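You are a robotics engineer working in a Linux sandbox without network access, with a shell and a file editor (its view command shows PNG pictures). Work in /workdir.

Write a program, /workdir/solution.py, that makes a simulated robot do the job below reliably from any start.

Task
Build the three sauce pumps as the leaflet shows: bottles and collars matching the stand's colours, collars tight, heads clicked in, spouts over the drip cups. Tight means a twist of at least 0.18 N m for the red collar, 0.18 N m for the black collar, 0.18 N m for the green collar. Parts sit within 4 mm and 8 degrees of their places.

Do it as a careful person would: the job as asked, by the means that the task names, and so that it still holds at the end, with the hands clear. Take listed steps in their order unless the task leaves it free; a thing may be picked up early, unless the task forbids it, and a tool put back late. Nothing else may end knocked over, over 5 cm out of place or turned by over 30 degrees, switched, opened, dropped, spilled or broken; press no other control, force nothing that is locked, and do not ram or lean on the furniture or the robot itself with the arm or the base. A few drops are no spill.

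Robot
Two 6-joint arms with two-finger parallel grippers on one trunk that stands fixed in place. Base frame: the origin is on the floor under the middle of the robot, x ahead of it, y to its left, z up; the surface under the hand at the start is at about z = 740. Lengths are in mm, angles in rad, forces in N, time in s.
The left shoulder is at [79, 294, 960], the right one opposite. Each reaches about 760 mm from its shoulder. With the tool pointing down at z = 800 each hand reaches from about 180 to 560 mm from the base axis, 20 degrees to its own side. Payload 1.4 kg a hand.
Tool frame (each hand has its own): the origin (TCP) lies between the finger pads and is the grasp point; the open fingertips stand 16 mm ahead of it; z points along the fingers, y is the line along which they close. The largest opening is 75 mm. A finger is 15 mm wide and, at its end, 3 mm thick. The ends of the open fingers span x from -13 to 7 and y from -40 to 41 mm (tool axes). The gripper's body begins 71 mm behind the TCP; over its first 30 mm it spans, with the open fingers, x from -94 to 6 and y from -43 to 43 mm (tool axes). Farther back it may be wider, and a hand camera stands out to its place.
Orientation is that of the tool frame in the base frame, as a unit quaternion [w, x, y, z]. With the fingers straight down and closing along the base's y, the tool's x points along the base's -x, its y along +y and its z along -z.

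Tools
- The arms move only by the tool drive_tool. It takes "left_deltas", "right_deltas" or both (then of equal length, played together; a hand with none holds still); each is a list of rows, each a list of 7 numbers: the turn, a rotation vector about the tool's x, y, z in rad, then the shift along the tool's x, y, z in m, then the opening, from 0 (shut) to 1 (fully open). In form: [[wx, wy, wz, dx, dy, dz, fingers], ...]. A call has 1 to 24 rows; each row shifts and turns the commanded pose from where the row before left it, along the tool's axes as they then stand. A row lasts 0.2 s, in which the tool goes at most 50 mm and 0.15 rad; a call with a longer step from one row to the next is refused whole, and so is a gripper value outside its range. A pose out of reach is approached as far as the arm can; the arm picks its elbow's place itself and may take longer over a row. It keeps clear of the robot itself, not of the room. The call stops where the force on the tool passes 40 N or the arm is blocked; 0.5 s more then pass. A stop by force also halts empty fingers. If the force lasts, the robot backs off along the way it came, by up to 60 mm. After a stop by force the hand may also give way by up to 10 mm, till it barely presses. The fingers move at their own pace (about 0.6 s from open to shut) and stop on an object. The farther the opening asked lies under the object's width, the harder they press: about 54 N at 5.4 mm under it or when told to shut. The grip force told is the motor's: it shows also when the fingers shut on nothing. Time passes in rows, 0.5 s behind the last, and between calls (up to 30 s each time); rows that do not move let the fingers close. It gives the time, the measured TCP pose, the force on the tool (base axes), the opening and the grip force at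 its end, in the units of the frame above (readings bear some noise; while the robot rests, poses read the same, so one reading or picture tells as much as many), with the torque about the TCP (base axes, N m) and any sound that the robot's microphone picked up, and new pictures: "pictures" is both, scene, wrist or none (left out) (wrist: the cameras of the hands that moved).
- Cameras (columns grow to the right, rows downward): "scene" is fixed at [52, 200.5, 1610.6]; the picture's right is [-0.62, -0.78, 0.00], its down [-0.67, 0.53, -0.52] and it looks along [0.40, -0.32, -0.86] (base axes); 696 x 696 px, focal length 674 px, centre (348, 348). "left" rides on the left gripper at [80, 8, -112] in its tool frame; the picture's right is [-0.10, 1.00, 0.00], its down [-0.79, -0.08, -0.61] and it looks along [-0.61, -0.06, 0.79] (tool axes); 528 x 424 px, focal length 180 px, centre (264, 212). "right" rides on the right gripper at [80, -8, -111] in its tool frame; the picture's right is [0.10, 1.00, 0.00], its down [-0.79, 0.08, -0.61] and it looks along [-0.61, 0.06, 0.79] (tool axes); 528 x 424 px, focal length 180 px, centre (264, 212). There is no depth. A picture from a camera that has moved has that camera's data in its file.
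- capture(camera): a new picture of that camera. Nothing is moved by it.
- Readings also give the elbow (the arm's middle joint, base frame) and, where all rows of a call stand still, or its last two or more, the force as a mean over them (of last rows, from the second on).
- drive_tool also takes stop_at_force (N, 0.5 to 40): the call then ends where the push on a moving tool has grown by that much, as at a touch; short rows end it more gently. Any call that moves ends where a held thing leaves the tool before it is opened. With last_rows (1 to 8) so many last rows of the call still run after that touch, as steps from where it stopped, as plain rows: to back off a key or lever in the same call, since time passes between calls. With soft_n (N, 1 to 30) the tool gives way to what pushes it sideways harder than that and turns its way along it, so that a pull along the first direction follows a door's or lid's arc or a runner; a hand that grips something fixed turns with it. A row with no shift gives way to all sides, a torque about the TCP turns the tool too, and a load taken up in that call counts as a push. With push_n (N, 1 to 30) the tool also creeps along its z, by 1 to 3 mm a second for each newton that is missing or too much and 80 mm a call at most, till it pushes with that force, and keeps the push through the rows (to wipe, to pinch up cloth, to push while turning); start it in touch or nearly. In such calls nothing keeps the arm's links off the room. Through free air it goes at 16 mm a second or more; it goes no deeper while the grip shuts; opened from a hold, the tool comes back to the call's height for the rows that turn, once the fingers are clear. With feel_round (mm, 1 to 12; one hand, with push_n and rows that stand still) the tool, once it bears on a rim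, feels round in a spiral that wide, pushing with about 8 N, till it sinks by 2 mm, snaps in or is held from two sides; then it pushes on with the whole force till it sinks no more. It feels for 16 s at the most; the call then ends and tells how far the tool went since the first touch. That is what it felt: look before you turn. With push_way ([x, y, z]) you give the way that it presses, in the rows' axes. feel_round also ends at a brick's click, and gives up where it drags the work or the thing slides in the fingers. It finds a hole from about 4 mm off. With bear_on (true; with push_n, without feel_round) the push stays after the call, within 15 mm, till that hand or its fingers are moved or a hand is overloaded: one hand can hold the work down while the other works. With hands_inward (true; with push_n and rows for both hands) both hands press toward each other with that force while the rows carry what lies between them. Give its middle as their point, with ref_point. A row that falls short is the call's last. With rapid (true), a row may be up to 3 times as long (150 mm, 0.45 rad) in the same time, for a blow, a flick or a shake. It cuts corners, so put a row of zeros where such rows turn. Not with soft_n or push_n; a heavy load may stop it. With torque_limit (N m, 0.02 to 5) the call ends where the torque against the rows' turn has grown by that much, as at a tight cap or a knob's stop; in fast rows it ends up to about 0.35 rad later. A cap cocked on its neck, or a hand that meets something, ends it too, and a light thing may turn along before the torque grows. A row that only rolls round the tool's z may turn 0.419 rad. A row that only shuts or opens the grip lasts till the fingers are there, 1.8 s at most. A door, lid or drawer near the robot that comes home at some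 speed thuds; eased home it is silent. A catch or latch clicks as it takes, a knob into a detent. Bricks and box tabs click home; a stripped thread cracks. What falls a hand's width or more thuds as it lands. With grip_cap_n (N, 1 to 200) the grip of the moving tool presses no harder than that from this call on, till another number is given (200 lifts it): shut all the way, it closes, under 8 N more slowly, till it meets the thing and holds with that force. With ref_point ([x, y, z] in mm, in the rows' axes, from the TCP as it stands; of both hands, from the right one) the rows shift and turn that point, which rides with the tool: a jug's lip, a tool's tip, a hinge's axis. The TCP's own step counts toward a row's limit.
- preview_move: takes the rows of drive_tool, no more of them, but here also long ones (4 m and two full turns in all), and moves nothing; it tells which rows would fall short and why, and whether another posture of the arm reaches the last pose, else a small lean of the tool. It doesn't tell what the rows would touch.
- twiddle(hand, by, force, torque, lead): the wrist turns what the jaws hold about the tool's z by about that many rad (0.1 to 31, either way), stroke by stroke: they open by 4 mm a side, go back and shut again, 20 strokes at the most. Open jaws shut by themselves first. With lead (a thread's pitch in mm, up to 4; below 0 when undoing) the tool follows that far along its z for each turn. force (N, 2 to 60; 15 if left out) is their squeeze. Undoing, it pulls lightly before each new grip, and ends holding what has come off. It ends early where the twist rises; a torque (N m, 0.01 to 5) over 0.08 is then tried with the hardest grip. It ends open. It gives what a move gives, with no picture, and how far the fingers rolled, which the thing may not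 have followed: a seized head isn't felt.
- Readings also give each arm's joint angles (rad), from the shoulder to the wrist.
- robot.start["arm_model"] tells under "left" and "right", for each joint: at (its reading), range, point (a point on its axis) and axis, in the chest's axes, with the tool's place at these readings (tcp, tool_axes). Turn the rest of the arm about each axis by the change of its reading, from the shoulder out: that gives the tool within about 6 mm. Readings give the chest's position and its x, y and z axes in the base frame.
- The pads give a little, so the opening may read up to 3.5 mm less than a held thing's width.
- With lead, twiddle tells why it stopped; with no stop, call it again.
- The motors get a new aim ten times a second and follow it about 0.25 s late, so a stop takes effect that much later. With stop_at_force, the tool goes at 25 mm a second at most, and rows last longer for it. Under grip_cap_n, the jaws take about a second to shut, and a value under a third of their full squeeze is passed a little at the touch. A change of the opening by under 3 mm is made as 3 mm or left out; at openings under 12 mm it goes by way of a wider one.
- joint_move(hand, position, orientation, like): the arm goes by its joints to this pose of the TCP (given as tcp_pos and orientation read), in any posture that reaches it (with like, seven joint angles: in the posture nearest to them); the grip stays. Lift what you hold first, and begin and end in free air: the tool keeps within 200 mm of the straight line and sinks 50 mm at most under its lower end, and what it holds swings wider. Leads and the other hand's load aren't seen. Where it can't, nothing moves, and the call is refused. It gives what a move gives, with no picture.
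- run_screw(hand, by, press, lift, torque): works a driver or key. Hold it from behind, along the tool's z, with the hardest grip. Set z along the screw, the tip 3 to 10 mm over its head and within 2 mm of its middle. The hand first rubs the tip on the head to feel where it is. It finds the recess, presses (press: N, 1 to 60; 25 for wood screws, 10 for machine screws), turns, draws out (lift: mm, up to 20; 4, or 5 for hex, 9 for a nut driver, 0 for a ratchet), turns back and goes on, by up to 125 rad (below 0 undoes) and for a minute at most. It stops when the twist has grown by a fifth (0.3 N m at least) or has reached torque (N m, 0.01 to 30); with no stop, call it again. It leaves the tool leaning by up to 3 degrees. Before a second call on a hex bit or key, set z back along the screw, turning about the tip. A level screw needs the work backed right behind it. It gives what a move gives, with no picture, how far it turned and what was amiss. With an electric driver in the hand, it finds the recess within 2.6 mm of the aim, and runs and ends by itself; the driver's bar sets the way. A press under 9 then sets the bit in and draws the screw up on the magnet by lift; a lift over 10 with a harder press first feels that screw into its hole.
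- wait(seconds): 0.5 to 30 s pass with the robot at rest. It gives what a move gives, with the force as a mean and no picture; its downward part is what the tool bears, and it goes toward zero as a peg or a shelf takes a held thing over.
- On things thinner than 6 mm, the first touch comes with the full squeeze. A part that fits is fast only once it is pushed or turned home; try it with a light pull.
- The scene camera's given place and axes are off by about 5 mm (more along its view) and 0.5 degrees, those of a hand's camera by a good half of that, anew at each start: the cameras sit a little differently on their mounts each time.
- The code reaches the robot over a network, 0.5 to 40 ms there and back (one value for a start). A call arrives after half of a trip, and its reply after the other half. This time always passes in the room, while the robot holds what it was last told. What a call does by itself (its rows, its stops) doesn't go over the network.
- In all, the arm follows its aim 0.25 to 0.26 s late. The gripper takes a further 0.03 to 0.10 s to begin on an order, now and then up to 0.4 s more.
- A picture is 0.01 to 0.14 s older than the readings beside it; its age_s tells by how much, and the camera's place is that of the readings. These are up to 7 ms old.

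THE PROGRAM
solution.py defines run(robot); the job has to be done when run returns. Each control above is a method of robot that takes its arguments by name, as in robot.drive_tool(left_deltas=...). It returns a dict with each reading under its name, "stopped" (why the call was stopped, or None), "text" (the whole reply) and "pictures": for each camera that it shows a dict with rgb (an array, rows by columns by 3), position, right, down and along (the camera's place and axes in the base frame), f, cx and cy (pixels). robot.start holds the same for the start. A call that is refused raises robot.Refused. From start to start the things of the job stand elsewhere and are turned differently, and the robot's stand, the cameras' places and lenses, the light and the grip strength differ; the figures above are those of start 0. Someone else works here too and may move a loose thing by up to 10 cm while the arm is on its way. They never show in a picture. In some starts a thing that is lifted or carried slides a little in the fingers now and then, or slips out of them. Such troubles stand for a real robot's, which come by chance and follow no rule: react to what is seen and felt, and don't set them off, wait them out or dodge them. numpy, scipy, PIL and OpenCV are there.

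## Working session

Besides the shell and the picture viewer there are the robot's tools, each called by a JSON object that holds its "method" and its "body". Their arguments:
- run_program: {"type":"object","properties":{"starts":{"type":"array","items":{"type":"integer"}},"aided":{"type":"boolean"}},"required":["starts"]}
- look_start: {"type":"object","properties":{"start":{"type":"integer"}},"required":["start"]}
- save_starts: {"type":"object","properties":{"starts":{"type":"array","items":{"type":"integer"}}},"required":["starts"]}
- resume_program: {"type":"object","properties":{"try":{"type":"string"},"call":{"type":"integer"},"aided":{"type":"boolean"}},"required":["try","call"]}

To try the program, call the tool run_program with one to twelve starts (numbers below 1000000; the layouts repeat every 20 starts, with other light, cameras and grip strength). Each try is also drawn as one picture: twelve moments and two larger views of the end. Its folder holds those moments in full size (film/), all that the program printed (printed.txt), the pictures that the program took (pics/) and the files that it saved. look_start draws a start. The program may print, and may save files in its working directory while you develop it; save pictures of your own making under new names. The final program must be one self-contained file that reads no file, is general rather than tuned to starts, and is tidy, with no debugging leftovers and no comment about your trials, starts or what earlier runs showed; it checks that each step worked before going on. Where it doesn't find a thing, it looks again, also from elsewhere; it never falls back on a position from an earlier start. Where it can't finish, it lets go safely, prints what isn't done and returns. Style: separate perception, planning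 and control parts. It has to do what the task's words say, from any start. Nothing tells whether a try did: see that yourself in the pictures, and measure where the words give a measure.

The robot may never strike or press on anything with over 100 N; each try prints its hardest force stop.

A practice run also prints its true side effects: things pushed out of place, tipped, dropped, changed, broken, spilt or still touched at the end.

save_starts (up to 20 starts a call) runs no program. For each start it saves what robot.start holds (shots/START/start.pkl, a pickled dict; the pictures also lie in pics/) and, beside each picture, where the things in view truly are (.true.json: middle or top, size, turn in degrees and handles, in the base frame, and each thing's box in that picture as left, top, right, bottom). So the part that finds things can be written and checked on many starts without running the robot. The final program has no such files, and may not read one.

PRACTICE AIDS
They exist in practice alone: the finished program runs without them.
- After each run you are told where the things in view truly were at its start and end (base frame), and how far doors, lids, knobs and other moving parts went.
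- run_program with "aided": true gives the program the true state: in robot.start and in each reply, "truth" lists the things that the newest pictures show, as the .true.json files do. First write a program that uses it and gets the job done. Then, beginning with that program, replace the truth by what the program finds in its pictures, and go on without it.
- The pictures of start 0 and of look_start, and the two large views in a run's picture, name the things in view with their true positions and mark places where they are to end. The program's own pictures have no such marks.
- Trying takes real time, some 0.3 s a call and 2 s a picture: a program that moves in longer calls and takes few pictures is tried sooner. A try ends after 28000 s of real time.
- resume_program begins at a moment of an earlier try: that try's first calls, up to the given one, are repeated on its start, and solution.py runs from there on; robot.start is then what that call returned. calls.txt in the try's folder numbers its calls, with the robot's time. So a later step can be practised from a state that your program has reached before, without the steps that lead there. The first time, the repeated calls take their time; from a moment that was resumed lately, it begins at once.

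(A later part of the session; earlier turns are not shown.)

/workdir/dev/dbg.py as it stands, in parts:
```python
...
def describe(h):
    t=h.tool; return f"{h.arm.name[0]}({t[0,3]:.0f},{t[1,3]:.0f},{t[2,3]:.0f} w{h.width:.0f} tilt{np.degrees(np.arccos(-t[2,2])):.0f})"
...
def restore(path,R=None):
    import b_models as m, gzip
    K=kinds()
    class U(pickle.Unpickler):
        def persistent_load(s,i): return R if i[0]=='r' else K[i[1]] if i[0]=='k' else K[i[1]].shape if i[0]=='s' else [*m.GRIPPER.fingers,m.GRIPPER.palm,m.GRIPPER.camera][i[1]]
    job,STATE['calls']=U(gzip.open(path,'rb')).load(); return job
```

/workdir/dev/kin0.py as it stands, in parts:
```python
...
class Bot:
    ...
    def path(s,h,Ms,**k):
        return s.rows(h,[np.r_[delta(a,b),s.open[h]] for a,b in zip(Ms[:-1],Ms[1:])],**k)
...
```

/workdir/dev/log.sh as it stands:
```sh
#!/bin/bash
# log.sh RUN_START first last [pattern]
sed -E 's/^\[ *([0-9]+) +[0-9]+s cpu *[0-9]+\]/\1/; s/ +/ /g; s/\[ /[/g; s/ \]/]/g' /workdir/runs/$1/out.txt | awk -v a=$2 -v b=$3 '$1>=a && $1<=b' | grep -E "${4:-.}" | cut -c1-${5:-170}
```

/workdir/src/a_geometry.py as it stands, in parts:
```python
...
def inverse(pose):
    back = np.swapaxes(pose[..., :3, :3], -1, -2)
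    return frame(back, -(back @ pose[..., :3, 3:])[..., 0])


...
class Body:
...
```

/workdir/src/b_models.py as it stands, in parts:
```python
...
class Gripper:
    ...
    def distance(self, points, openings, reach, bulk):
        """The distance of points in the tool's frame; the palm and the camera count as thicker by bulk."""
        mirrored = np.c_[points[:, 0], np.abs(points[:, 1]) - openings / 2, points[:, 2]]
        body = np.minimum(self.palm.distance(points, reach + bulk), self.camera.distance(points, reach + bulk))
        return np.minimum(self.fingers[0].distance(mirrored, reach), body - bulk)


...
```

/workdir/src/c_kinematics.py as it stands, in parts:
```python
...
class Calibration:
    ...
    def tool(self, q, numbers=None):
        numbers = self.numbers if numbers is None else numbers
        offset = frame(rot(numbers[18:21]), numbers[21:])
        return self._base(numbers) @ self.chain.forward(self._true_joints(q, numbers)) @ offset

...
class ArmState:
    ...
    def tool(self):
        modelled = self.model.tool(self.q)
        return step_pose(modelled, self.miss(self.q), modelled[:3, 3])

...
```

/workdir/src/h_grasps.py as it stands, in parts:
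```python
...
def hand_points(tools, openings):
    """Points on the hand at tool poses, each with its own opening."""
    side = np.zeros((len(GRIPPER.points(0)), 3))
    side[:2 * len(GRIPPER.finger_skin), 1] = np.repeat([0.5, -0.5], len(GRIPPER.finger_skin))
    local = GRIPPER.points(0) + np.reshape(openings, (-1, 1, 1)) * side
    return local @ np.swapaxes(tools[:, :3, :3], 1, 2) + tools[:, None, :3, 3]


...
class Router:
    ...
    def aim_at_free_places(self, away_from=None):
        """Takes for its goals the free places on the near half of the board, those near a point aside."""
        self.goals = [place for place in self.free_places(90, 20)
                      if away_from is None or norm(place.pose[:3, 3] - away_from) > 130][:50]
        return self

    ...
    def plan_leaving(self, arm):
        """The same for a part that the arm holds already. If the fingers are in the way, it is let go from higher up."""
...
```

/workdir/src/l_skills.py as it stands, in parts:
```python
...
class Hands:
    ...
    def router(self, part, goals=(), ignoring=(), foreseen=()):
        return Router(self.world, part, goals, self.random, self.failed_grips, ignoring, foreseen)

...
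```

{"method": "run_program", "body": {"starts": [0,3,6,7,8,9,14,15], "aided": true}}

```text
start 0: the program ran to its end; ended at 158 s after 73 calls; force stops 0; side effects: pu spring1 is still touched; picture: runs/040_start0/film.png
truly, at the start (base frame, mm): red bottle middle [504.0, 114.0, 802.0], turned 72.0 degrees; pump tube middle [582.0, -368.0, 765.0], turned 13.0 degrees; spring middle [673.0, -444.0, 758.0], turned 175.0 degrees; drip cup middle [320.0, -197.0, 756.0], turned 167.0 degrees; black bottle middle [608.0, 36.0, 802.0], turned 72.0 degrees; pump tube middle [410.0, -356.0, 762.0], turned -51.0 degrees; spring middle [672.0, -324.0, 747.0], turned -90.0 degrees; drip cup middle [469.0, 10.0, 760.0], turned 178.0 degrees; green bottle middle [610.0, 115.0, 802.0], turned -90.0 degrees; pump tube middle [615.0, -500.0, 816.0], turned -90.0 degrees; spring middle [471.0, -542.0, 768.0], turned -133.0 degrees; drip cup middle [365.0, 26.0, 760.0], turned -90.0 degrees; red collar middle [359.0, 131.0, 758.0], turned -92.0 degrees; pump head middle [377.0, -428.0, 760.0], turned -178.0 degrees; black collar middle [301.0, -17.0, 748.0], turned 26.0 degrees; pump head middle [383.0, -271.0, 760.0], turned 85.0 degrees
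truly, at the end (base frame, mm): red bottle middle [504.0, 114.0, 802.0], turned 72.0 degrees; pump tube middle [582.0, -368.0, 765.0], turned 13.0 degrees; spring middle [673.0, -444.0, 758.0], turned 175.0 degrees; drip cup middle [320.0, -197.0, 756.0], turned 167.0 degrees; black bottle middle [608.0, 36.0, 802.0], turned 72.0 degrees; pump tube middle [410.0, -356.0, 762.0], turned -51.0 degrees; spring middle [640.0, -308.0, 847.0], turned -111.0 degrees; drip cup middle [469.0, 10.0, 760.0], turned 178.0 degrees; green bottle middle [610.0, 115.0, 802.0], turned -90.0 degrees; pump tube middle [615.0, -500.0, 816.0], turned -90.0 degrees; drip cup middle [365.0, 26.0, 760.0], turned -90.0 degrees; red collar middle [359.0, 131.0, 758.0], turned -92.0 degrees; pump head middle [377.0, -428.0, 760.0], turned -178.0 degrees; black collar middle [301.0, -17.0, 748.0], turned 26.0 degrees; pump head middle [383.0, -271.0, 760.0], turned 85.0 degrees; green collar middle [430.0, 136.0, 758.0], turned -90.0 degrees
Not done: the drip cup of the red pump.
Not done: the drip cup of the black pump.
Not done: the drip cup of the green pump.
Not done: the bottle of the red pump.
Not done: the bottle of the black pump.
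Not done: the bottle of the green pump.
Not done: the tube of the red pump.
Not done: the tube of the black pump.
Not done: the tube of the green pump.
Not done: the collar of the red pump.
Not done: the collar of the black pump.
Not done: the collar of the green pump.
Not done: the spring of the red pump.
Not done: the spring of the black pump.
Not done: the spring of the green pump.
Not done: the head of the red pump.
Not done: the head of the black pump.
Not done: the head of the green pump.

start 3: the program ran to its end; ended at 1051 s after 826 calls; force stops 0; side effects: none; picture: runs/040_start3/film.png
truly, at the start (base frame, mm): red bottle middle [625.0, 155.0, 802.0], turned 170.0 degrees; pump tube middle [447.0, -322.0, 762.0], turned -45.0 degrees; spring middle [460.0, -86.0, 768.0], turned 123.0 degrees; drip cup middle [358.0, -3.0, 750.0], turned 156.0 degrees; black bottle middle [742.0, 306.0, 792.0], turned 162.0 degrees; pump tube middle [726.0, -140.0, 751.0], turned -167.0 degrees; spring middle [718.0, -286.0, 758.0], turned 101.0 degrees; drip cup middle [397.0, 79.0, 760.0], turned -151.0 degrees; green bottle middle [476.0, 309.0, 802.0], turned -175.0 degrees; pump tube middle [700.0, -349.0, 758.0], turned -147.0 degrees; spring middle [415.0, -408.0, 758.0], turned -30.0 degrees; drip cup middle [539.0, 123.0, 760.0], turned -171.0 degrees; red collar middle [366.0, 175.0, 754.0], turned 61.0 degrees; pump head middle [397.0, -145.0, 757.0], turned -124.0 degrees; black collar middle [581.0, 237.0, 758.0], turned 144.0 degrees; pump head middle [467.0, -241.0, 760.0], turned -121.0 degrees
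truly, at the end (base frame, mm): red bottle middle [596.0, 40.0, 810.0], turned 180.0 degrees; pump tube middle [596.0, 40.0, 828.0], turned 71.0 degrees; spring middle [596.0, 40.0, 882.0], turned 106.0 degrees; drip cup middle [530.0, -120.0, 768.0], turned -44.0 degrees; black bottle middle [596.0, -40.0, 810.0], turned 89.0 degrees; pump tube middle [726.0, -140.0, 751.0], turned -167.0 degrees; spring middle [718.0, -286.0, 758.0], turned 101.0 degrees; drip cup middle [530.0, -39.0, 768.0], turned 60.0 degrees; green bottle middle [596.0, -121.0, 810.0], turned 180.0 degrees; pump tube middle [596.0, -121.0, 828.0], turned -70.0 degrees; spring middle [596.0, -121.0, 882.0], turned -71.0 degrees; drip cup middle [530.0, 40.0, 768.0], turned 174.0 degrees; red collar middle [596.0, 40.0, 858.0], turned 122.0 degrees; pump head middle [567.0, 40.0, 897.0], turned -90.0 degrees; black collar middle [581.0, 237.0, 758.0], turned 144.0 degrees; pump head middle [567.0, -121.0, 897.0], turned -90.0 degrees
Not done: the tube of the black pump.
Not done: the collar of the black pump.
Not done: the spring of the black pump.
Not done: the head of the black pump.

start 6: the program ran to its end; ended at 1810 s after 1514 calls; force stops 0; side effects: none; picture: runs/040_start6/film.png
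truly, at the start (base frame, mm): red bottle middle [523.0, 59.0, 802.0], turned 139.0 degrees; pump tube middle [530.0, -277.0, 761.0], turned 55.0 degrees; spring middle [441.0, -303.0, 768.0], turned 111.0 degrees; drip cup middle [634.0, -85.0, 760.0], turned -45.0 degrees; black bottle middle [610.0, 60.0, 802.0], turned -90.0 degrees; pump tube middle [556.0, -391.0, 762.0], turned 103.0 degrees; spring middle [681.0, -418.0, 758.0], turned 24.0 degrees; drip cup middle [354.0, 24.0, 760.0], turned 11.0 degrees; green bottle middle [723.0, 156.0, 767.0], turned 179.0 degrees; pump tube middle [596.0, -516.0, 755.0], turned 56.0 degrees; spring middle [417.0, -494.0, 768.0], turned -130.0 degrees; drip cup middle [339.0, -119.0, 760.0], turned -48.0 degrees; red collar middle [573.0, 205.0, 758.0], turned 97.0 degrees; pump head middle [638.0, -244.0, 760.0], turned -82.0 degrees; black collar middle [319.0, 139.0, 755.0], turned -116.0 degrees; pump head middle [338.0, -197.0, 754.0], turned 106.0 degrees
truly, at the end (base frame, mm): red bottle middle [549.0, -64.0, 810.0], turned 90.0 degrees; pump tube middle [548.0, -223.0, 828.0], turned 2.0 degrees; spring middle [548.0, -143.0, 882.0], turned 111.0 degrees; drip cup middle [482.0, -63.0, 768.0], turned -52.0 degrees; black bottle middle [548.0, -143.0, 810.0], turned -90.0 degrees; pump tube middle [548.0, -64.0, 828.0], turned 175.0 degrees; spring middle [548.0, -223.0, 882.0], turned 110.0 degrees; drip cup middle [482.0, -143.0, 768.0], turned -5.0 degrees; green bottle middle [548.0, -223.0, 810.0], turned 0.0 degrees; pump tube middle [548.0, -143.0, 828.0], turned 131.0 degrees; spring middle [549.0, -64.0, 882.0], turned 148.0 degrees; drip cup middle [481.0, -223.0, 768.0], turned -10.0 degrees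; red collar middle [549.0, -64.0, 858.0], turned -125.0 degrees; pump head middle [518.0, -222.0, 897.0], turned -92.0 degrees; black collar middle [548.0, -143.0, 858.0], turned -14.0 degrees; pump head middle [519.0, -63.0, 897.0], turned -91.0 degrees
All three pumps are built.

start 7: the program ran to its end; ended at 1226 s after 985 calls; force stops 0; side effects: none; picture: runs/040_start7/film.png
truly, at the start (base frame, mm): red bottle middle [481.0, -21.0, 802.0], turned -9.0 degrees; pump tube middle [549.0, -350.0, 815.0], turned 98.0 degrees; spring middle [611.0, -392.0, 758.0], turned 75.0 degrees; drip cup middle [333.0, -77.0, 760.0], turned -93.0 degrees; black bottle middle [565.0, 35.0, 802.0], turned 127.0 degrees; pump tube middle [276.0, -357.0, 755.0], turned 103.0 degrees; spring middle [558.0, -302.0, 768.0], turned 61.0 degrees; drip cup middle [263.0, -66.0, 755.0], turned 66.0 degrees; green bottle middle [508.0, 146.0, 802.0], turned -78.0 degrees; pump tube middle [517.0, -467.0, 762.0], turned 32.0 degrees; spring middle [362.0, -589.0, 758.0], turned 109.0 degrees; drip cup middle [376.0, 57.0, 760.0], turned 114.0 degrees; red collar middle [293.0, 15.0, 758.0], turned 42.0 degrees; pump head middle [326.0, -278.0, 760.0], turned -179.0 degrees; black collar middle [293.0, -165.0, 758.0], turned -112.0 degrees; pump head middle [375.0, -386.0, 760.0], turned -29.0 degrees
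truly, at the end (base frame, mm): red bottle middle [497.0, -113.0, 810.0], turned -90.0 degrees; pump tube middle [496.0, -113.0, 828.0], turned 122.0 degrees; drip cup middle [430.0, -192.0, 768.0], turned -99.0 degrees; black bottle middle [497.0, -192.0, 810.0], turned 90.0 degrees; pump tube middle [496.0, -273.0, 828.0], turned -65.0 degrees; spring middle [498.0, -193.0, 882.0], turned 90.0 degrees; drip cup middle [430.0, -272.0, 768.0], turned -171.0 degrees; green bottle middle [497.0, -273.0, 810.0], turned -90.0 degrees; pump tube middle [497.0, -193.0, 828.0], turned 162.0 degrees; spring middle [497.0, -113.0, 882.0], turned 165.0 degrees; drip cup middle [430.0, -112.0, 768.0], turned 110.0 degrees; red collar middle [497.0, -113.0, 858.0], turned 43.0 degrees; pump head middle [467.0, -273.0, 897.0], turned -90.0 degrees; black collar middle [497.0, -192.0, 858.0], turned 125.0 degrees; pump head middle [468.0, -192.0, 897.0], turned -91.0 degrees; green collar middle [497.0, -273.0, 858.0], turned -105.0 degrees
All three pumps are built.

start 8: the program ran to its end; ended at 1371 s after 941 calls; force stops 0; side effects: none; picture: runs/040_start8/film.png
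truly, at the start (base frame, mm): red bottle middle [498.0, 57.0, 802.0], turned -103.0 degrees; pump tube middle [654.0, -407.0, 755.0], turned 27.0 degrees; spring middle [668.0, -314.0, 753.0], turned 139.0 degrees; drip cup middle [365.0, -180.0, 760.0], turned -90.0 degrees; black bottle middle [601.0, -18.0, 802.0], turned 72.0 degrees; pump tube middle [664.0, -247.0, 752.0], turned -25.0 degrees; spring middle [405.0, -364.0, 768.0], turned 25.0 degrees; drip cup middle [390.0, -91.0, 760.0], turned -19.0 degrees; green bottle middle [683.0, 77.0, 792.0], turned 1.0 degrees; pump tube middle [615.0, -550.0, 816.0], turned -90.0 degrees; spring middle [551.0, -649.0, 758.0], turned 138.0 degrees; drip cup middle [325.0, -10.0, 758.0], turned -87.0 degrees; red collar middle [349.0, 55.0, 758.0], turned -10.0 degrees; pump head middle [384.0, -413.0, 760.0], turned -23.0 degrees; black collar middle [464.0, -73.0, 758.0], turned 18.0 degrees; pump head middle [392.0, -274.0, 760.0], turned 84.0 degrees
truly, at the end (base frame, mm): red bottle middle [545.0, -160.0, 810.0], turned -180.0 degrees; pump tube middle [546.0, -160.0, 828.0], turned 51.0 degrees; spring middle [673.0, -339.0, 747.0], turned -88.0 degrees; drip cup middle [479.0, -240.0, 768.0], turned -23.0 degrees; black bottle middle [546.0, -239.0, 810.0], turned 0.0 degrees; pump tube middle [546.0, -239.0, 828.0], turned -62.0 degrees; spring middle [547.0, -160.0, 882.0], turned 30.0 degrees; drip cup middle [479.0, -160.0, 768.0], turned 15.0 degrees; green bottle middle [769.0, 58.0, 792.0], turned -16.0 degrees; pump tube middle [615.0, -550.0, 816.0], turned -90.0 degrees; drip cup middle [479.0, -320.0, 768.0], turned 119.0 degrees; red collar middle [545.0, -160.0, 858.0], turned -21.0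 degrees; pump head middle [517.0, -160.0, 897.0], turned -89.0 degrees; black collar middle [546.0, -239.0, 858.0], turned 170.0 degrees; pump head middle [516.0, -239.0, 897.0], turned -91.0 degrees; green collar middle [430.0, 86.0, 758.0], turned -90.0 degrees
Not done: the bottle of the green pump.
Not done: the tube of the green pump.
Not done: the collar of the green pump.
Not done: the spring of the green pump.
Not done: the head of the green pump.

start 9: the program ran to its end; ended at 1479 s after 1198 calls; force stops 0; side effects: none; picture: runs/040_start9/film.png
truly, at the start (base frame, mm): red bottle middle [309.0, 218.0, 802.0], turned -170.0 degrees; pump tube middle [607.0, -148.0, 755.0], turned 167.0 degrees; spring middle [494.0, -359.0, 768.0], turned -141.0 degrees; drip cup middle [581.0, -3.0, 760.0], turned -76.0 degrees; black bottle middle [468.0, 224.0, 802.0], turned -26.0 degrees; pump tube middle [513.0, -260.0, 765.0], turned 15.0 degrees; spring middle [289.0, -380.0, 768.0], turned 172.0 degrees; drip cup middle [519.0, 102.0, 760.0], turned -113.0 degrees; green bottle middle [554.0, 252.0, 802.0], turned 13.0 degrees; pump tube middle [601.0, -375.0, 755.0], turned 45.0 degrees; spring middle [493.0, -475.0, 758.0], turned -55.0 degrees; drip cup middle [323.0, -53.0, 760.0], turned -131.0 degrees; red collar middle [446.0, 120.0, 758.0], turned -152.0 degrees; pump head middle [341.0, -349.0, 760.0], turned 64.0 degrees; black collar middle [312.0, 137.0, 758.0], turned -36.0 degrees; pump head middle [312.0, -170.0, 759.0], turned -177.0 degrees
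truly, at the end (base frame, mm): red bottle middle [496.0, -10.0, 810.0], turned -90.0 degrees; pump tube middle [497.0, -89.0, 828.0], turned 174.0 degrees; spring middle [497.0, -89.0, 882.0], turned -61.0 degrees; drip cup middle [429.0, -90.0, 768.0], turned -88.0 degrees; black bottle middle [496.0, -89.0, 810.0], turned -90.0 degrees; pump tube middle [496.0, -10.0, 828.0], turned 23.0 degrees; spring middle [496.0, -11.0, 882.0], turned 55.0 degrees; drip cup middle [429.0, -10.0, 768.0], turned -91.0 degrees; green bottle middle [496.0, -171.0, 810.0], turned -90.0 degrees; pump tube middle [497.0, -170.0, 828.0], turned -52.0 degrees; spring middle [498.0, -170.0, 882.0], turned -16.0 degrees; drip cup middle [429.0, -170.0, 768.0], turned 67.0 degrees; red collar middle [496.0, -10.0, 858.0], turned 28.0 degrees; pump head middle [467.0, -11.0, 897.0], turned -89.0 degrees; black collar middle [496.0, -89.0, 858.0], turned 98.0 degrees; pump head middle [468.0, -88.0, 897.0], turned -92.0 degrees
All three pumps are built.

start 14: the program ran to its end; ended at 1281 s after 1076 calls; force stops 0; side effects: none; picture: runs/040_start14/film.png
truly, at the start (base frame, mm): red bottle middle [520.0, 116.0, 802.0], turned 149.0 degrees; pump tube middle [399.0, -319.0, 762.0], turned -176.0 degrees; spring middle [620.0, -205.0, 768.0], turned 34.0 degrees; drip cup middle [520.0, -26.0, 760.0], turned 85.0 degrees; black bottle middle [623.0, -21.0, 802.0], turned 169.0 degrees; pump tube middle [440.0, -367.0, 762.0], turned 116.0 degrees; spring middle [661.0, -459.0, 758.0], turned 114.0 degrees; drip cup middle [341.0, 141.0, 760.0], turned 86.0 degrees; green bottle middle [642.0, 87.0, 802.0], turned -92.0 degrees; pump tube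 middle [615.0, -500.0, 816.0], turned -90.0 degrees; spring middle [479.0, -503.0, 768.0], turned 24.0 degrees; drip cup middle [362.0, -150.0, 760.0], turned -9.0 degrees; red collar middle [384.0, -53.0, 758.0], turned 116.0 degrees; pump head middle [322.0, -392.0, 755.0], turned 140.0 degrees; black collar middle [390.0, 69.0, 758.0], turned -10.0 degrees; pump head middle [440.0, -415.0, 760.0], turned 12.0 degrees
truly, at the end (base frame, mm): red bottle middle [547.0, -115.0, 810.0], turned 90.0 degrees; pump tube middle [547.0, -115.0, 828.0], turned 20.0 degrees; spring middle [547.0, -195.0, 882.0], turned 40.0 degrees; drip cup middle [481.0, -114.0, 768.0], turned 75.0 degrees; black bottle middle [547.0, -195.0, 810.0], turned 179.0 degrees; pump tube middle [546.0, -275.0, 828.0], turned -174.0 degrees; spring middle [546.0, -276.0, 882.0], turned 115.0 degrees; drip cup middle [480.0, -274.0, 768.0], turned -105.0 degrees; green bottle middle [547.0, -275.0, 810.0], turned 180.0 degrees; pump tube middle [547.0, -195.0, 828.0], turned -67.0 degrees; spring middle [546.0, -116.0, 882.0], turned 62.0 degrees; drip cup middle [480.0, -194.0, 768.0], turned -45.0 degrees; red collar middle [547.0, -115.0, 858.0], turned -62.0 degrees; pump head middle [516.0, -275.0, 897.0], turned -91.0 degrees; black collar middle [547.0, -195.0, 858.0], turned 122.0 degrees; pump head middle [518.0, -114.0, 897.0], turned -92.0 degrees
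All three pumps are built.

start 15: the program ran to its end; ended at 2131 s after 1188 calls; force stops 0; side effects: none; picture: runs/040_start15/film.png
truly, at the start (base frame, mm): red bottle middle [548.0, 156.0, 802.0], turned 59.0 degrees; pump tube middle [346.0, -277.0, 762.0], turned 112.0 degrees; spring middle [385.0, -356.0, 768.0], turned 54.0 degrees; drip cup middle [257.0, -123.0, 750.0], turned -129.0 degrees; black bottle middle [424.0, 99.0, 802.0], turned 28.0 degrees; pump tube middle [565.0, -395.0, 816.0], turned -90.0 degrees; spring middle [611.0, -409.0, 758.0], turned -177.0 degrees; drip cup middle [341.0, 16.0, 760.0], turned -26.0 degrees; green bottle middle [638.0, 201.0, 792.0], turned 170.0 degrees; pump tube middle [565.0, -450.0, 816.0], turned -90.0 degrees; spring middle [362.0, -486.0, 768.0], turned 73.0 degrees; drip cup middle [259.0, 66.0, 750.0], turned 15.0 degrees; red collar middle [300.0, 141.0, 758.0], turned 37.0 degrees; pump head middle [322.0, -199.0, 760.0], turned 170.0 degrees; black collar middle [463.0, 201.0, 758.0], turned -60.0 degrees; pump head middle [485.0, -316.0, 760.0], turned -38.0 degrees
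truly, at the end (base frame, mm): red bottle middle [495.0, -59.0, 810.0], turned 90.0 degrees; pump tube middle [495.0, -59.0, 828.0], turned 53.0 degrees; spring middle [496.0, -140.0, 882.0], turned -64.0 degrees; drip cup middle [429.0, -140.0, 768.0], turned 12.0 degrees; black bottle middle [496.0, -140.0, 810.0], turned 0.0 degrees; pump tube middle [496.0, -140.0, 828.0], turned -64.0 degrees; spring middle [611.0, -409.0, 758.0], turned -177.0 degrees; drip cup middle [430.0, -60.0, 768.0], turned -157.0 degrees; green bottle middle [496.0, -221.0, 810.0], turned 90.0 degrees; pump tube middle [496.0, -220.0, 828.0], turned 29.0 degrees; spring middle [496.0, -59.0, 882.0], turned 126.0 degrees; drip cup middle [429.0, -220.0, 768.0], turned -17.0 degrees; red collar middle [495.0, -59.0, 858.0], turned 167.0 degrees; pump head middle [322.0, -199.0, 760.0], turned 170.0 degrees; black collar middle [496.0, -140.0, 858.0], turned 49.0 degrees; pump head middle [466.0, -59.0, 897.0], turned -90.0 degrees
Not done: the spring of the black pump.
Not done: the spring of the green pump.
Not done: the head of the black pump.
Not done: the head of the green pump.
```

```bash
cd /workdir; cat dev/sum.sh; dev/sum.sh 040 "SETBACK|EARLY|towed|SURVEY missing|Trace|Error" 110 | cut -c1-900
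```

```text
#!/bin/bash
# sum.sh RUN [pattern]
for d in /workdir/runs/$1_start*; do echo "== $(basename $d) $(tail -1 $d/out.txt | cut -c1-22) $(tail -3 $d/printed.txt | tr '\n' ' ' | cut -c1-150)"; grep -E "${2:-SETBACK|BOARD|EARLY|missing .|NOT LOC|Traceback|struck}" $d/out.txt | sed -E 's/^\[ *([0-9]+) +[0-9]+s cpu *[0-9]+\]/\1/; s/ +/ /g' | cut -c1-${3:-130}; grep -E "heard: .*(thud|crack)|stopped" $d/replies.txt | sed -E 's/(left|right) joints allow[^]]*\]//; s/push_way[^]]*\]//' | cut -c1-170; done
== 040_start0 [  73   158s cpu  54]  Not done: the head of the red pump. Not done: the head of the black pump. Not done: the head of the green pump. 
60 SURVEY missing
60 EARLY spring [ 182.58 -134.23 -3.26]
72 SETBACK no way for the spring None
73 SETBACK no way for the spring None
73 SETBACK no way for the spring None
73 SETBACK no way for the spring None
73 SETBACK no way for the spring None
73 SETBACK no way for the spring None
73 SETBACK no way for the spring None
73 SETBACK no way for the spring None
73 SETBACK no way for the spring None
73 SETBACK no way for the spring None
73 SETBACK no way for the spring None
73 SETBACK no way for the spring None
73 SETBACK no way for the spring None
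73 SETBACK no way for the spring None
73 SETBACK no way for the spring None
73 SETBACK no way for the spring None
73 SETBACK no way for the spring None
73 SETBACK no way for the spring None
73 SETBACK no way for the spring None
73 SETBACK no way for the spring None
73 SETBACK no way for the spring None
73 SETBACK no way for the spring None
73 SETBACK no way for the spring None
73 SETBACK no way for the spring None
73 SETBACK no way for the spring None
== 040_start14 [1076  1280s cpu 147]  All three pumps are built. 
809 towed [-0. 0. 6.35 45.24 11.94 -0. ]
875 towed [-0. 0. 0.71 -0.77 4.22 -0. ]
920 SETBACK the head is not clicked in with its spout over the cup None
== 040_start15 [1188  2131s cpu 601]  Not done: the spring of the green pump. Not done: the head of the black pump. Not done: the head of the green pump. 
62 SURVEY missing tube spring
148 SETBACK the drip cup does not sit right [-10.42 80.64 19.76]
343 SETBACK the tube does not sit right [55.25 0.33 78.22]
881 SETBACK the spring does not sit right [ 50.86 -1.65 126.24]
897 SETBACK no spring can be taken [ 50.4 -1.72 127.57]
921 SETBACK the fingers have missed the spring [ 45.98 -2.39 147.28]
937 SETBACK no spring can be taken [ 50.04 -6.57 125.8 ]
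950 SETBACK no spring can be taken [ 51.44 -6.02 124.92]
964 SETBACK no spring can be taken [ 51.15 -4.15 124.13]
978 SETBACK no spring can be taken [ 51.5 -2.12 123.75]
993 SETBACK no spring can be taken [ 51.17 -2.54 121.22]
1007 SETBACK no spring can be taken [ 51.08 -1.83 121.61]
1020 SETBACK no spring can be taken [ 51.41 -0.6 119.86]
1034 SETBACK no spring can be taken [ 52.02 0.35 120.63]
1048 SETBACK no spring can be taken [ 51.61 -1. 121.85]
1061 SETBACK no spring can be taken [ 50.83 1.23 121.2 ]
1075 SETBACK no spring can be taken [ 52.07 -2.53 120.38]
1162 SETBACK the head is not clicked in with its spout over the cup None
== 040_start3 [ 826  1051s cpu 260]  Not done: the collar of the black pump. Not done: the spring of the black pump. Not done: the head of the black pump. 
50 EARLY tube [ 187.02 -100.55 2.33]
50 SETBACK no way for the tube None
259 SETBACK no free way None
262 SETBACK the tube has left the hand [ 112.26 -256.02 197.31]
344 SETBACK no way for the red collar None
344 SETBACK no way for the red collar None
344 SETBACK no way for the red collar None
344 SETBACK no way for the red collar None
344 SETBACK no way for the red collar None
344 SETBACK no way for the red collar None
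344 SETBACK no way for the red collar None
344 SETBACK no way for the red collar None
753 SETBACK the head is not clicked in with its spout over the cup None
262 drive_tool {} |  heard: thud stopped in row 8 (right hand): the held thing left the tool; the commanded pose is now the measured one
== 040_start6 [1514  1810s cpu 230]  All three pumps are built. 
49 EARLY head [ 148.18 -103.94 10.35]
75 SETBACK the head is not where it was [-103.89 -278.86 9.89]
120 SETBACK the drip cup does not sit right [-10.59 -79.73 19.09]
643 SETBACK the black collar does not sit right [ 55.07 1.32 114.16]
996 SETBACK the spring does not go in None
1089 towed [-0. -0. 6.31 41.68 12.52 -0. ]
1150 towed [-0. -0. 0.42 -2.28 3.48 -0. ]
1202 SETBACK the head is not clicked in with its spout over the cup None
1286 SETBACK no way for the head None
1431 SETBACK the head does not go in None
== 040_start7 [ 985  1226s cpu 143]  All three pumps are built. 
730 towed [-0. -0. 2.21 14.86 4.2 0. ]
798 towed [-0. -0. 0.14 -0.73 2.54 0. ]
== 040_start8 [ 941  1371s cpu 191]  Not done: the collar of the green pump. Not done: the spring of the green pump. Not done: the head of the green pump. 
52 EARLY tube [ 164.27 -167.76 6.47]
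77 EARLY tube [175.17 -6.83 1.81]
102 EARLY spring [176.08 -73.86 6.6 ]
106 SETBACK the spring is not where it was [174.57 -72.49 6.68]
208 SETBACK the green bottle is not where it was [193.95 316.43 42.01]
254 SETBACK no bottle can be taken None
341 SETBACK no bottle can be taken None
376 SETBACK no bottle can be taken None
411 SETBACK no bottle can be taken None
444 SETBACK no bottle can be taken None
479 SETBACK no bottle can be taken None
== 040_start9 [1198  1479s cpu 188]  All three pumps are built. 
115 SETBACK the drip cup does not sit right [-9.9 -0.51 19.8 ]
374 SETBACK out of reach None
388 SETBACK no free way None
389 SETBACK no free way None
948 SETBACK the spring does not go in None
```

```bash
cd /workdir
dev/log.sh 040_start3 236 346 "PLAN|SETB|room|at grip|shut|slip|TASK|found|SEARCH" 190 | head -34; dev/log.sh 040_start9 355 400 "PLAN|SETB|room|at grip|shut|slip|TASK" 170
```

```text
247 TASK tube black place
247 PLAN take tube [159.79 -308.35 9.68] 3.7 r(123,-264,27 w21 tilt53) r(46,2,138 w21 tilt60)
251 room 2.0 1.86
254 at grip [-0.14 0.03 -0.04 -0.18 0.56 -0.16] [-5. 0.3 2.9]
256 shut 19.7 20.8 40.5
259 slip? 90 0.37 89 0.39 0.22
259 PLAN leave tube [140.23 -310.24 45.36] 1.29 r(45,-0,137 w21 tilt60)
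259 SETBACK no free way None
261 TASK tube black place
261 PLAN leave tube [100.02 -309.86 94.41] 1.29 r(45,-0,137 w20 tilt60)
262 SETBACK the tube has left the hand [112.26 -256.02 197.31]
278 found tube [47.3 -251.47 12.] up 0.13 [23.95 7.69] | true-est [-0.3 -0.53 -0.] tilt 83 (est 82) yaw 18.0 age 0
278 SEARCHED [112.26 -256.02 197.31] missing
278 TASK tube green place
278 PLAN take tube [47.3 -251.47 12.] 7.65 r(68,-211,27 w21 tilt37) r(-100,213,26 w21 tilt36) l(-96,219,21 w21 tilt13) l(53,-78,130 w21 tilt70)
282 room 3.38 4.19
285 at grip [-0.25 0.04 -0.17 1.12 -0.42 -0.48] [1. 0.1 0.8]
287 shut 19.9 20.8 41.2
290 slip? 68 0.63 66 0.66 0.38
290 PLAN leave tube [45.64 -252.68 55.6] 6.48 r(-100,213,27 w21 tilt37) l(-96,219,21 w21 tilt13) l(53,-78,130 w21 tilt70)
292 slip? 69 0.6 68 0.63 1.4
302 PLAN take tube [-97.24 167.4 11.92] 1.8 l(-103,218,22 w21 tilt13) l(53,-78,130 w21 tilt70)
307 room 4.69 4.77
310 at grip [-0.16 -0.15 -0.33 0.44 -0.87 -0.34] [-5.4 -0.8 2.4]
312 shut 19.3 20.8 41.1
315 slip? 90 0.68 90 0.7 0.13
315 PLAN leave tube [-99.19 167.77 54.38] 1.55 l(53,-78,130 w20 tilt71)
318 slip? 90 0.29 93 0.32 2.45
331 TASK tube black place
331 PLAN take red collar [-173.71 214.94 4.31] 11.04 l(-179,215,16 w41 tilt25)
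335 room 5.89 4.19
338 at grip [-0.63 -0.06 -0.04 -2.19 0.56 -0.43] [-3.9 0.6 3.1]
341 shut 40.5 41.0 41.2
344 slip? 60 0.45 62 0.49 1.79
366 TASK tube green place
366 PLAN take tube [161.07 -285. 6.32] 15.95 r(189,-325,16 w21 tilt47)
371 room 1.49 1.58
374 at grip [0.89 1.14 1.69 3.85 2.56 -1.41] [-5.8 3.3 1.9]
374 SETBACK out of reach None
375 TASK tube green place
375 PLAN take tube [161.35 -285.96 5.97] 17.44 r(193,-329,15 w21 tilt47)
379 room 1.13 1.1
382 at grip [0.38 0.31 0.44 2.83 0.76 -3.07] [-3.1 1.1 0.5]
385 shut 19.6 20.8 42.4
388 slip? 37 0.68 37 0.69 0.98
388 PLAN leave tube [161.16 -283.92 46.88] 5.92 r(-61,269,30 w21 tilt28) r(-56,269,27 w21 tilt32) r(55,-89,136 w21 tilt60)
388 SETBACK no free way None
389 TASK tube green place
389 PLAN leave tube [141.12 -298.29 68.59] 0.34 r(-56,263,30 w21 tilt28)
389 SETBACK no free way None
390 TASK tube green place
390 PLAN leave tube [142.4 -303.62 132.07] 6.14 r(-31,305,29 w20 tilt39) l(-32,314,21 w21 tilt13) l(53,-79,130 w21 tilt70)
394 slip? 63 0.15 92 0.48 60.9
394 PLAN leave tube [-67.15 343.78 24.25] 1.44 r(48,-73,139 w20 tilt66)
397 slip? 99 0.41 97 0.43 0.82
```

```bash
cd /workdir && dev/log.sh 040_start15 874 882 "sits|DOWN|ENTER|track|seated" 200;  dev/log.sh 040_start15 140 150 "sits|DOWN|ENTER" 200; dev/log.sh 040_start15 335 344 "sits|DOWN|ENTER" 200; dev/log.sh 040_start9 108 116 "sits|DOWN|ENTER" 200; dev/log.sh 040_start6 636 644 "sits|DOWN|ENTER" 200; dev/log.sh 040_start8 205 235 "refit|found|SEARCH" 150 | tail -4
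```

```text
877 track spring [-1.71 0.25 -0.7] 185 0.55
877 seated spring [-0.81 -0.03 -0.25] 23 0.37
877 sits? spring [-0.81 -0.03 0.] 129.09 23 0.37 free 0.6 [-6.44 -11.56 0. 4.65 -3.33 -0.82] | true-est [-0.43 1.34 0.1] tilt 0 (est 0) yaw -61.0 age 0
881 track spring [1.22 0.27 0.64] 185 0.43
881 seated spring [0.07 0.19 -0.12] 26 0.27
881 sits? spring [0.07 0.19 0.] 127.14 26 0.27 free 0.52 [-9.27 3.22 0.07 -6.68 -4.71 -5.4] | true-est [-2.53 0.85 0.1] tilt 0 (est 0) yaw -61.0 age 0
144 sits? drip cup [-0.66 -0.87 0.] -156.3 36 0.76 free 0.92 [5.05 -1.77 0. 0.72 1.68 -0.12] | true-est [0.66 0.87 2.5] tilt 7 (est 0) yaw -163.0 age 0
148 sits? drip cup [0.07 0.04 0.] -156.42 91 0.32 free 0.57 [6.75 -3.2 -0.03 1.07 1.77 2.34] | true-est [-0.07 -0.04 2.5] tilt 7 (est 0) yaw -163.0 age 0
339 sits? tube [0. 0. 0.] -95.84 80 0.15 free 0.2 [-1.02 -1.59 0. 3.45 -1.78 -0.95] | true-est [8.76 39.87 47.78] tilt 165 (est 0) yaw 64.0 age 0
343 sits? tube [0. 0. 0.] -95.98 133 0.13 free 0.14 [-0.07 -0.05 0. 0.07 -0.19 -0.1] | true-est [8.75 39.67 47.78] tilt 165 (est 0) yaw 64.0 age 0
111 sits? drip cup [3.38 -1.69 0.] -24.41 45 0.37 free 0.61 [-0.8 -3.42 0.01 -1.69 1.12 2.85] | true-est [-2.38 1.69 2.5] tilt 7 (est 0) yaw -103.0 age 0
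115 sits? drip cup [0.42 0.03 0.] -24.42 92 0.27 free 0.6 [-4.14 -5.4 -0. 1.62 -1.26 2.37] | true-est [0.58 -0.03 2.5] tilt 7 (est 0) yaw -103.0 age 0
639 sits? black collar [0.17 -0.43 0.] -97.6 55 0.65 free 0.82 [3.34 -3.13 -0.03 1.71 -0.14 -2.12] | true-est [0.21 0.19 1.16] tilt 0 (est 0) yaw 178.0 age 0
643 sits? black collar [0. 0.49 0.] -92.96 66 0.28 free 0.6 [3.31 0.08 -0.01 0.51 0.22 3.46] | true-est [0.45 -0.56 3.28] tilt 0 (est 0) yaw 178.0 age 0
208 refit green bottle [0.19 0.18 -0.79 0.59 0.88 -0.46] 142 0.11
223 refit black bottle [0.18 0.27 0.03 -0.43 -1.87 -0.46] 288 0.53
223 SEARCHED [193.95 316.43 42.01] missing green bottle
```

```bash
cd /workdir && cat > /tmp/d1.py <<'E'
import sys; sys.path[:0]=['/workdir/dev']
from plan import *
for run,c in (('040_start3',344),('040_start0',73)):
    J=dbg.restore(f'/workdir/runs/{run}/cp/{c}.pkl'); W=J.world; arm=[a for a in W.arms if a.held][0]; p=arm.held
    print(run,arm.name,p.kind,'\n',inverse(arm.in_hand)[:3].round(2),arm.opening,arm.site)
    R=J.hands.router(p).aim_at_free_places(); print(len(R.goals)); print(R.plan_leaving(arm)[0])
    T=list(R.tables.values()); print(len(T),sum((t.costs<NO_WAY).sum() for t in T),sum(t.checked.sum() for t in T),sum(len(t.holds) for t in T))
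    H=[h for t in T for h in t.holds.values()]
    for h in H[:3]: print(dbg.describe(h),h.hand_way,h.part_way, Body(p.shape,h.part_pose).distance(hand_points(h.tool[None],h.width+12)[0],9).min())
E
python /tmp/d1.py
```

```text
040_start3 left red collar 
 [[-1.   0.   0.1 -1.8]
 [ 0.   1.   0.  -0.1]
 [-0.1  0.  -1.  20. ]] 40.5 [0. 0. 9.]
50
1000.0
100 1809 950 502
l(-50,272,20 w42 tilt6) [-3.5  1.8 39.8] [ 0.  0. 25.] 6.537849391254724
l(-50,272,20 w42 tilt6) [-3.8  1.  39.8] [ 0.  0. 25.] 6.537849391254724
l(-50,271,20 w42 tilt6) [-3.8 -0.6 39.8] [ 0.  0. 25.] 6.537849391254667
040_start0 right spring 
 [[  0.5  -0.    0.8 -10.3]
 [  0.    1.   -0.    0.1]
 [ -0.8   0.    0.5  24.9]] 13.0 [-0.  0. 32.]
50
1000.0
100 0 0 0
```

```bash
cd /workdir; wc -l src/*
```

```text
      0 src/__pycache__
    293 src/a_geometry.py
    319 src/b_models.py
    205 src/c_kinematics.py
    308 src/d_vision.py
    129 src/e_world.py
    300 src/f_detect.py
    197 src/f_track.py
    179 src/g_paths.py
    460 src/h_grasps.py
    144 src/i_plans.py
    184 src/j_control.py
    119 src/k_looking.py
    332 src/l_skills.py
    177 src/m_job.py
   3346 totalwc: src/__pycache__: Is a directory
```

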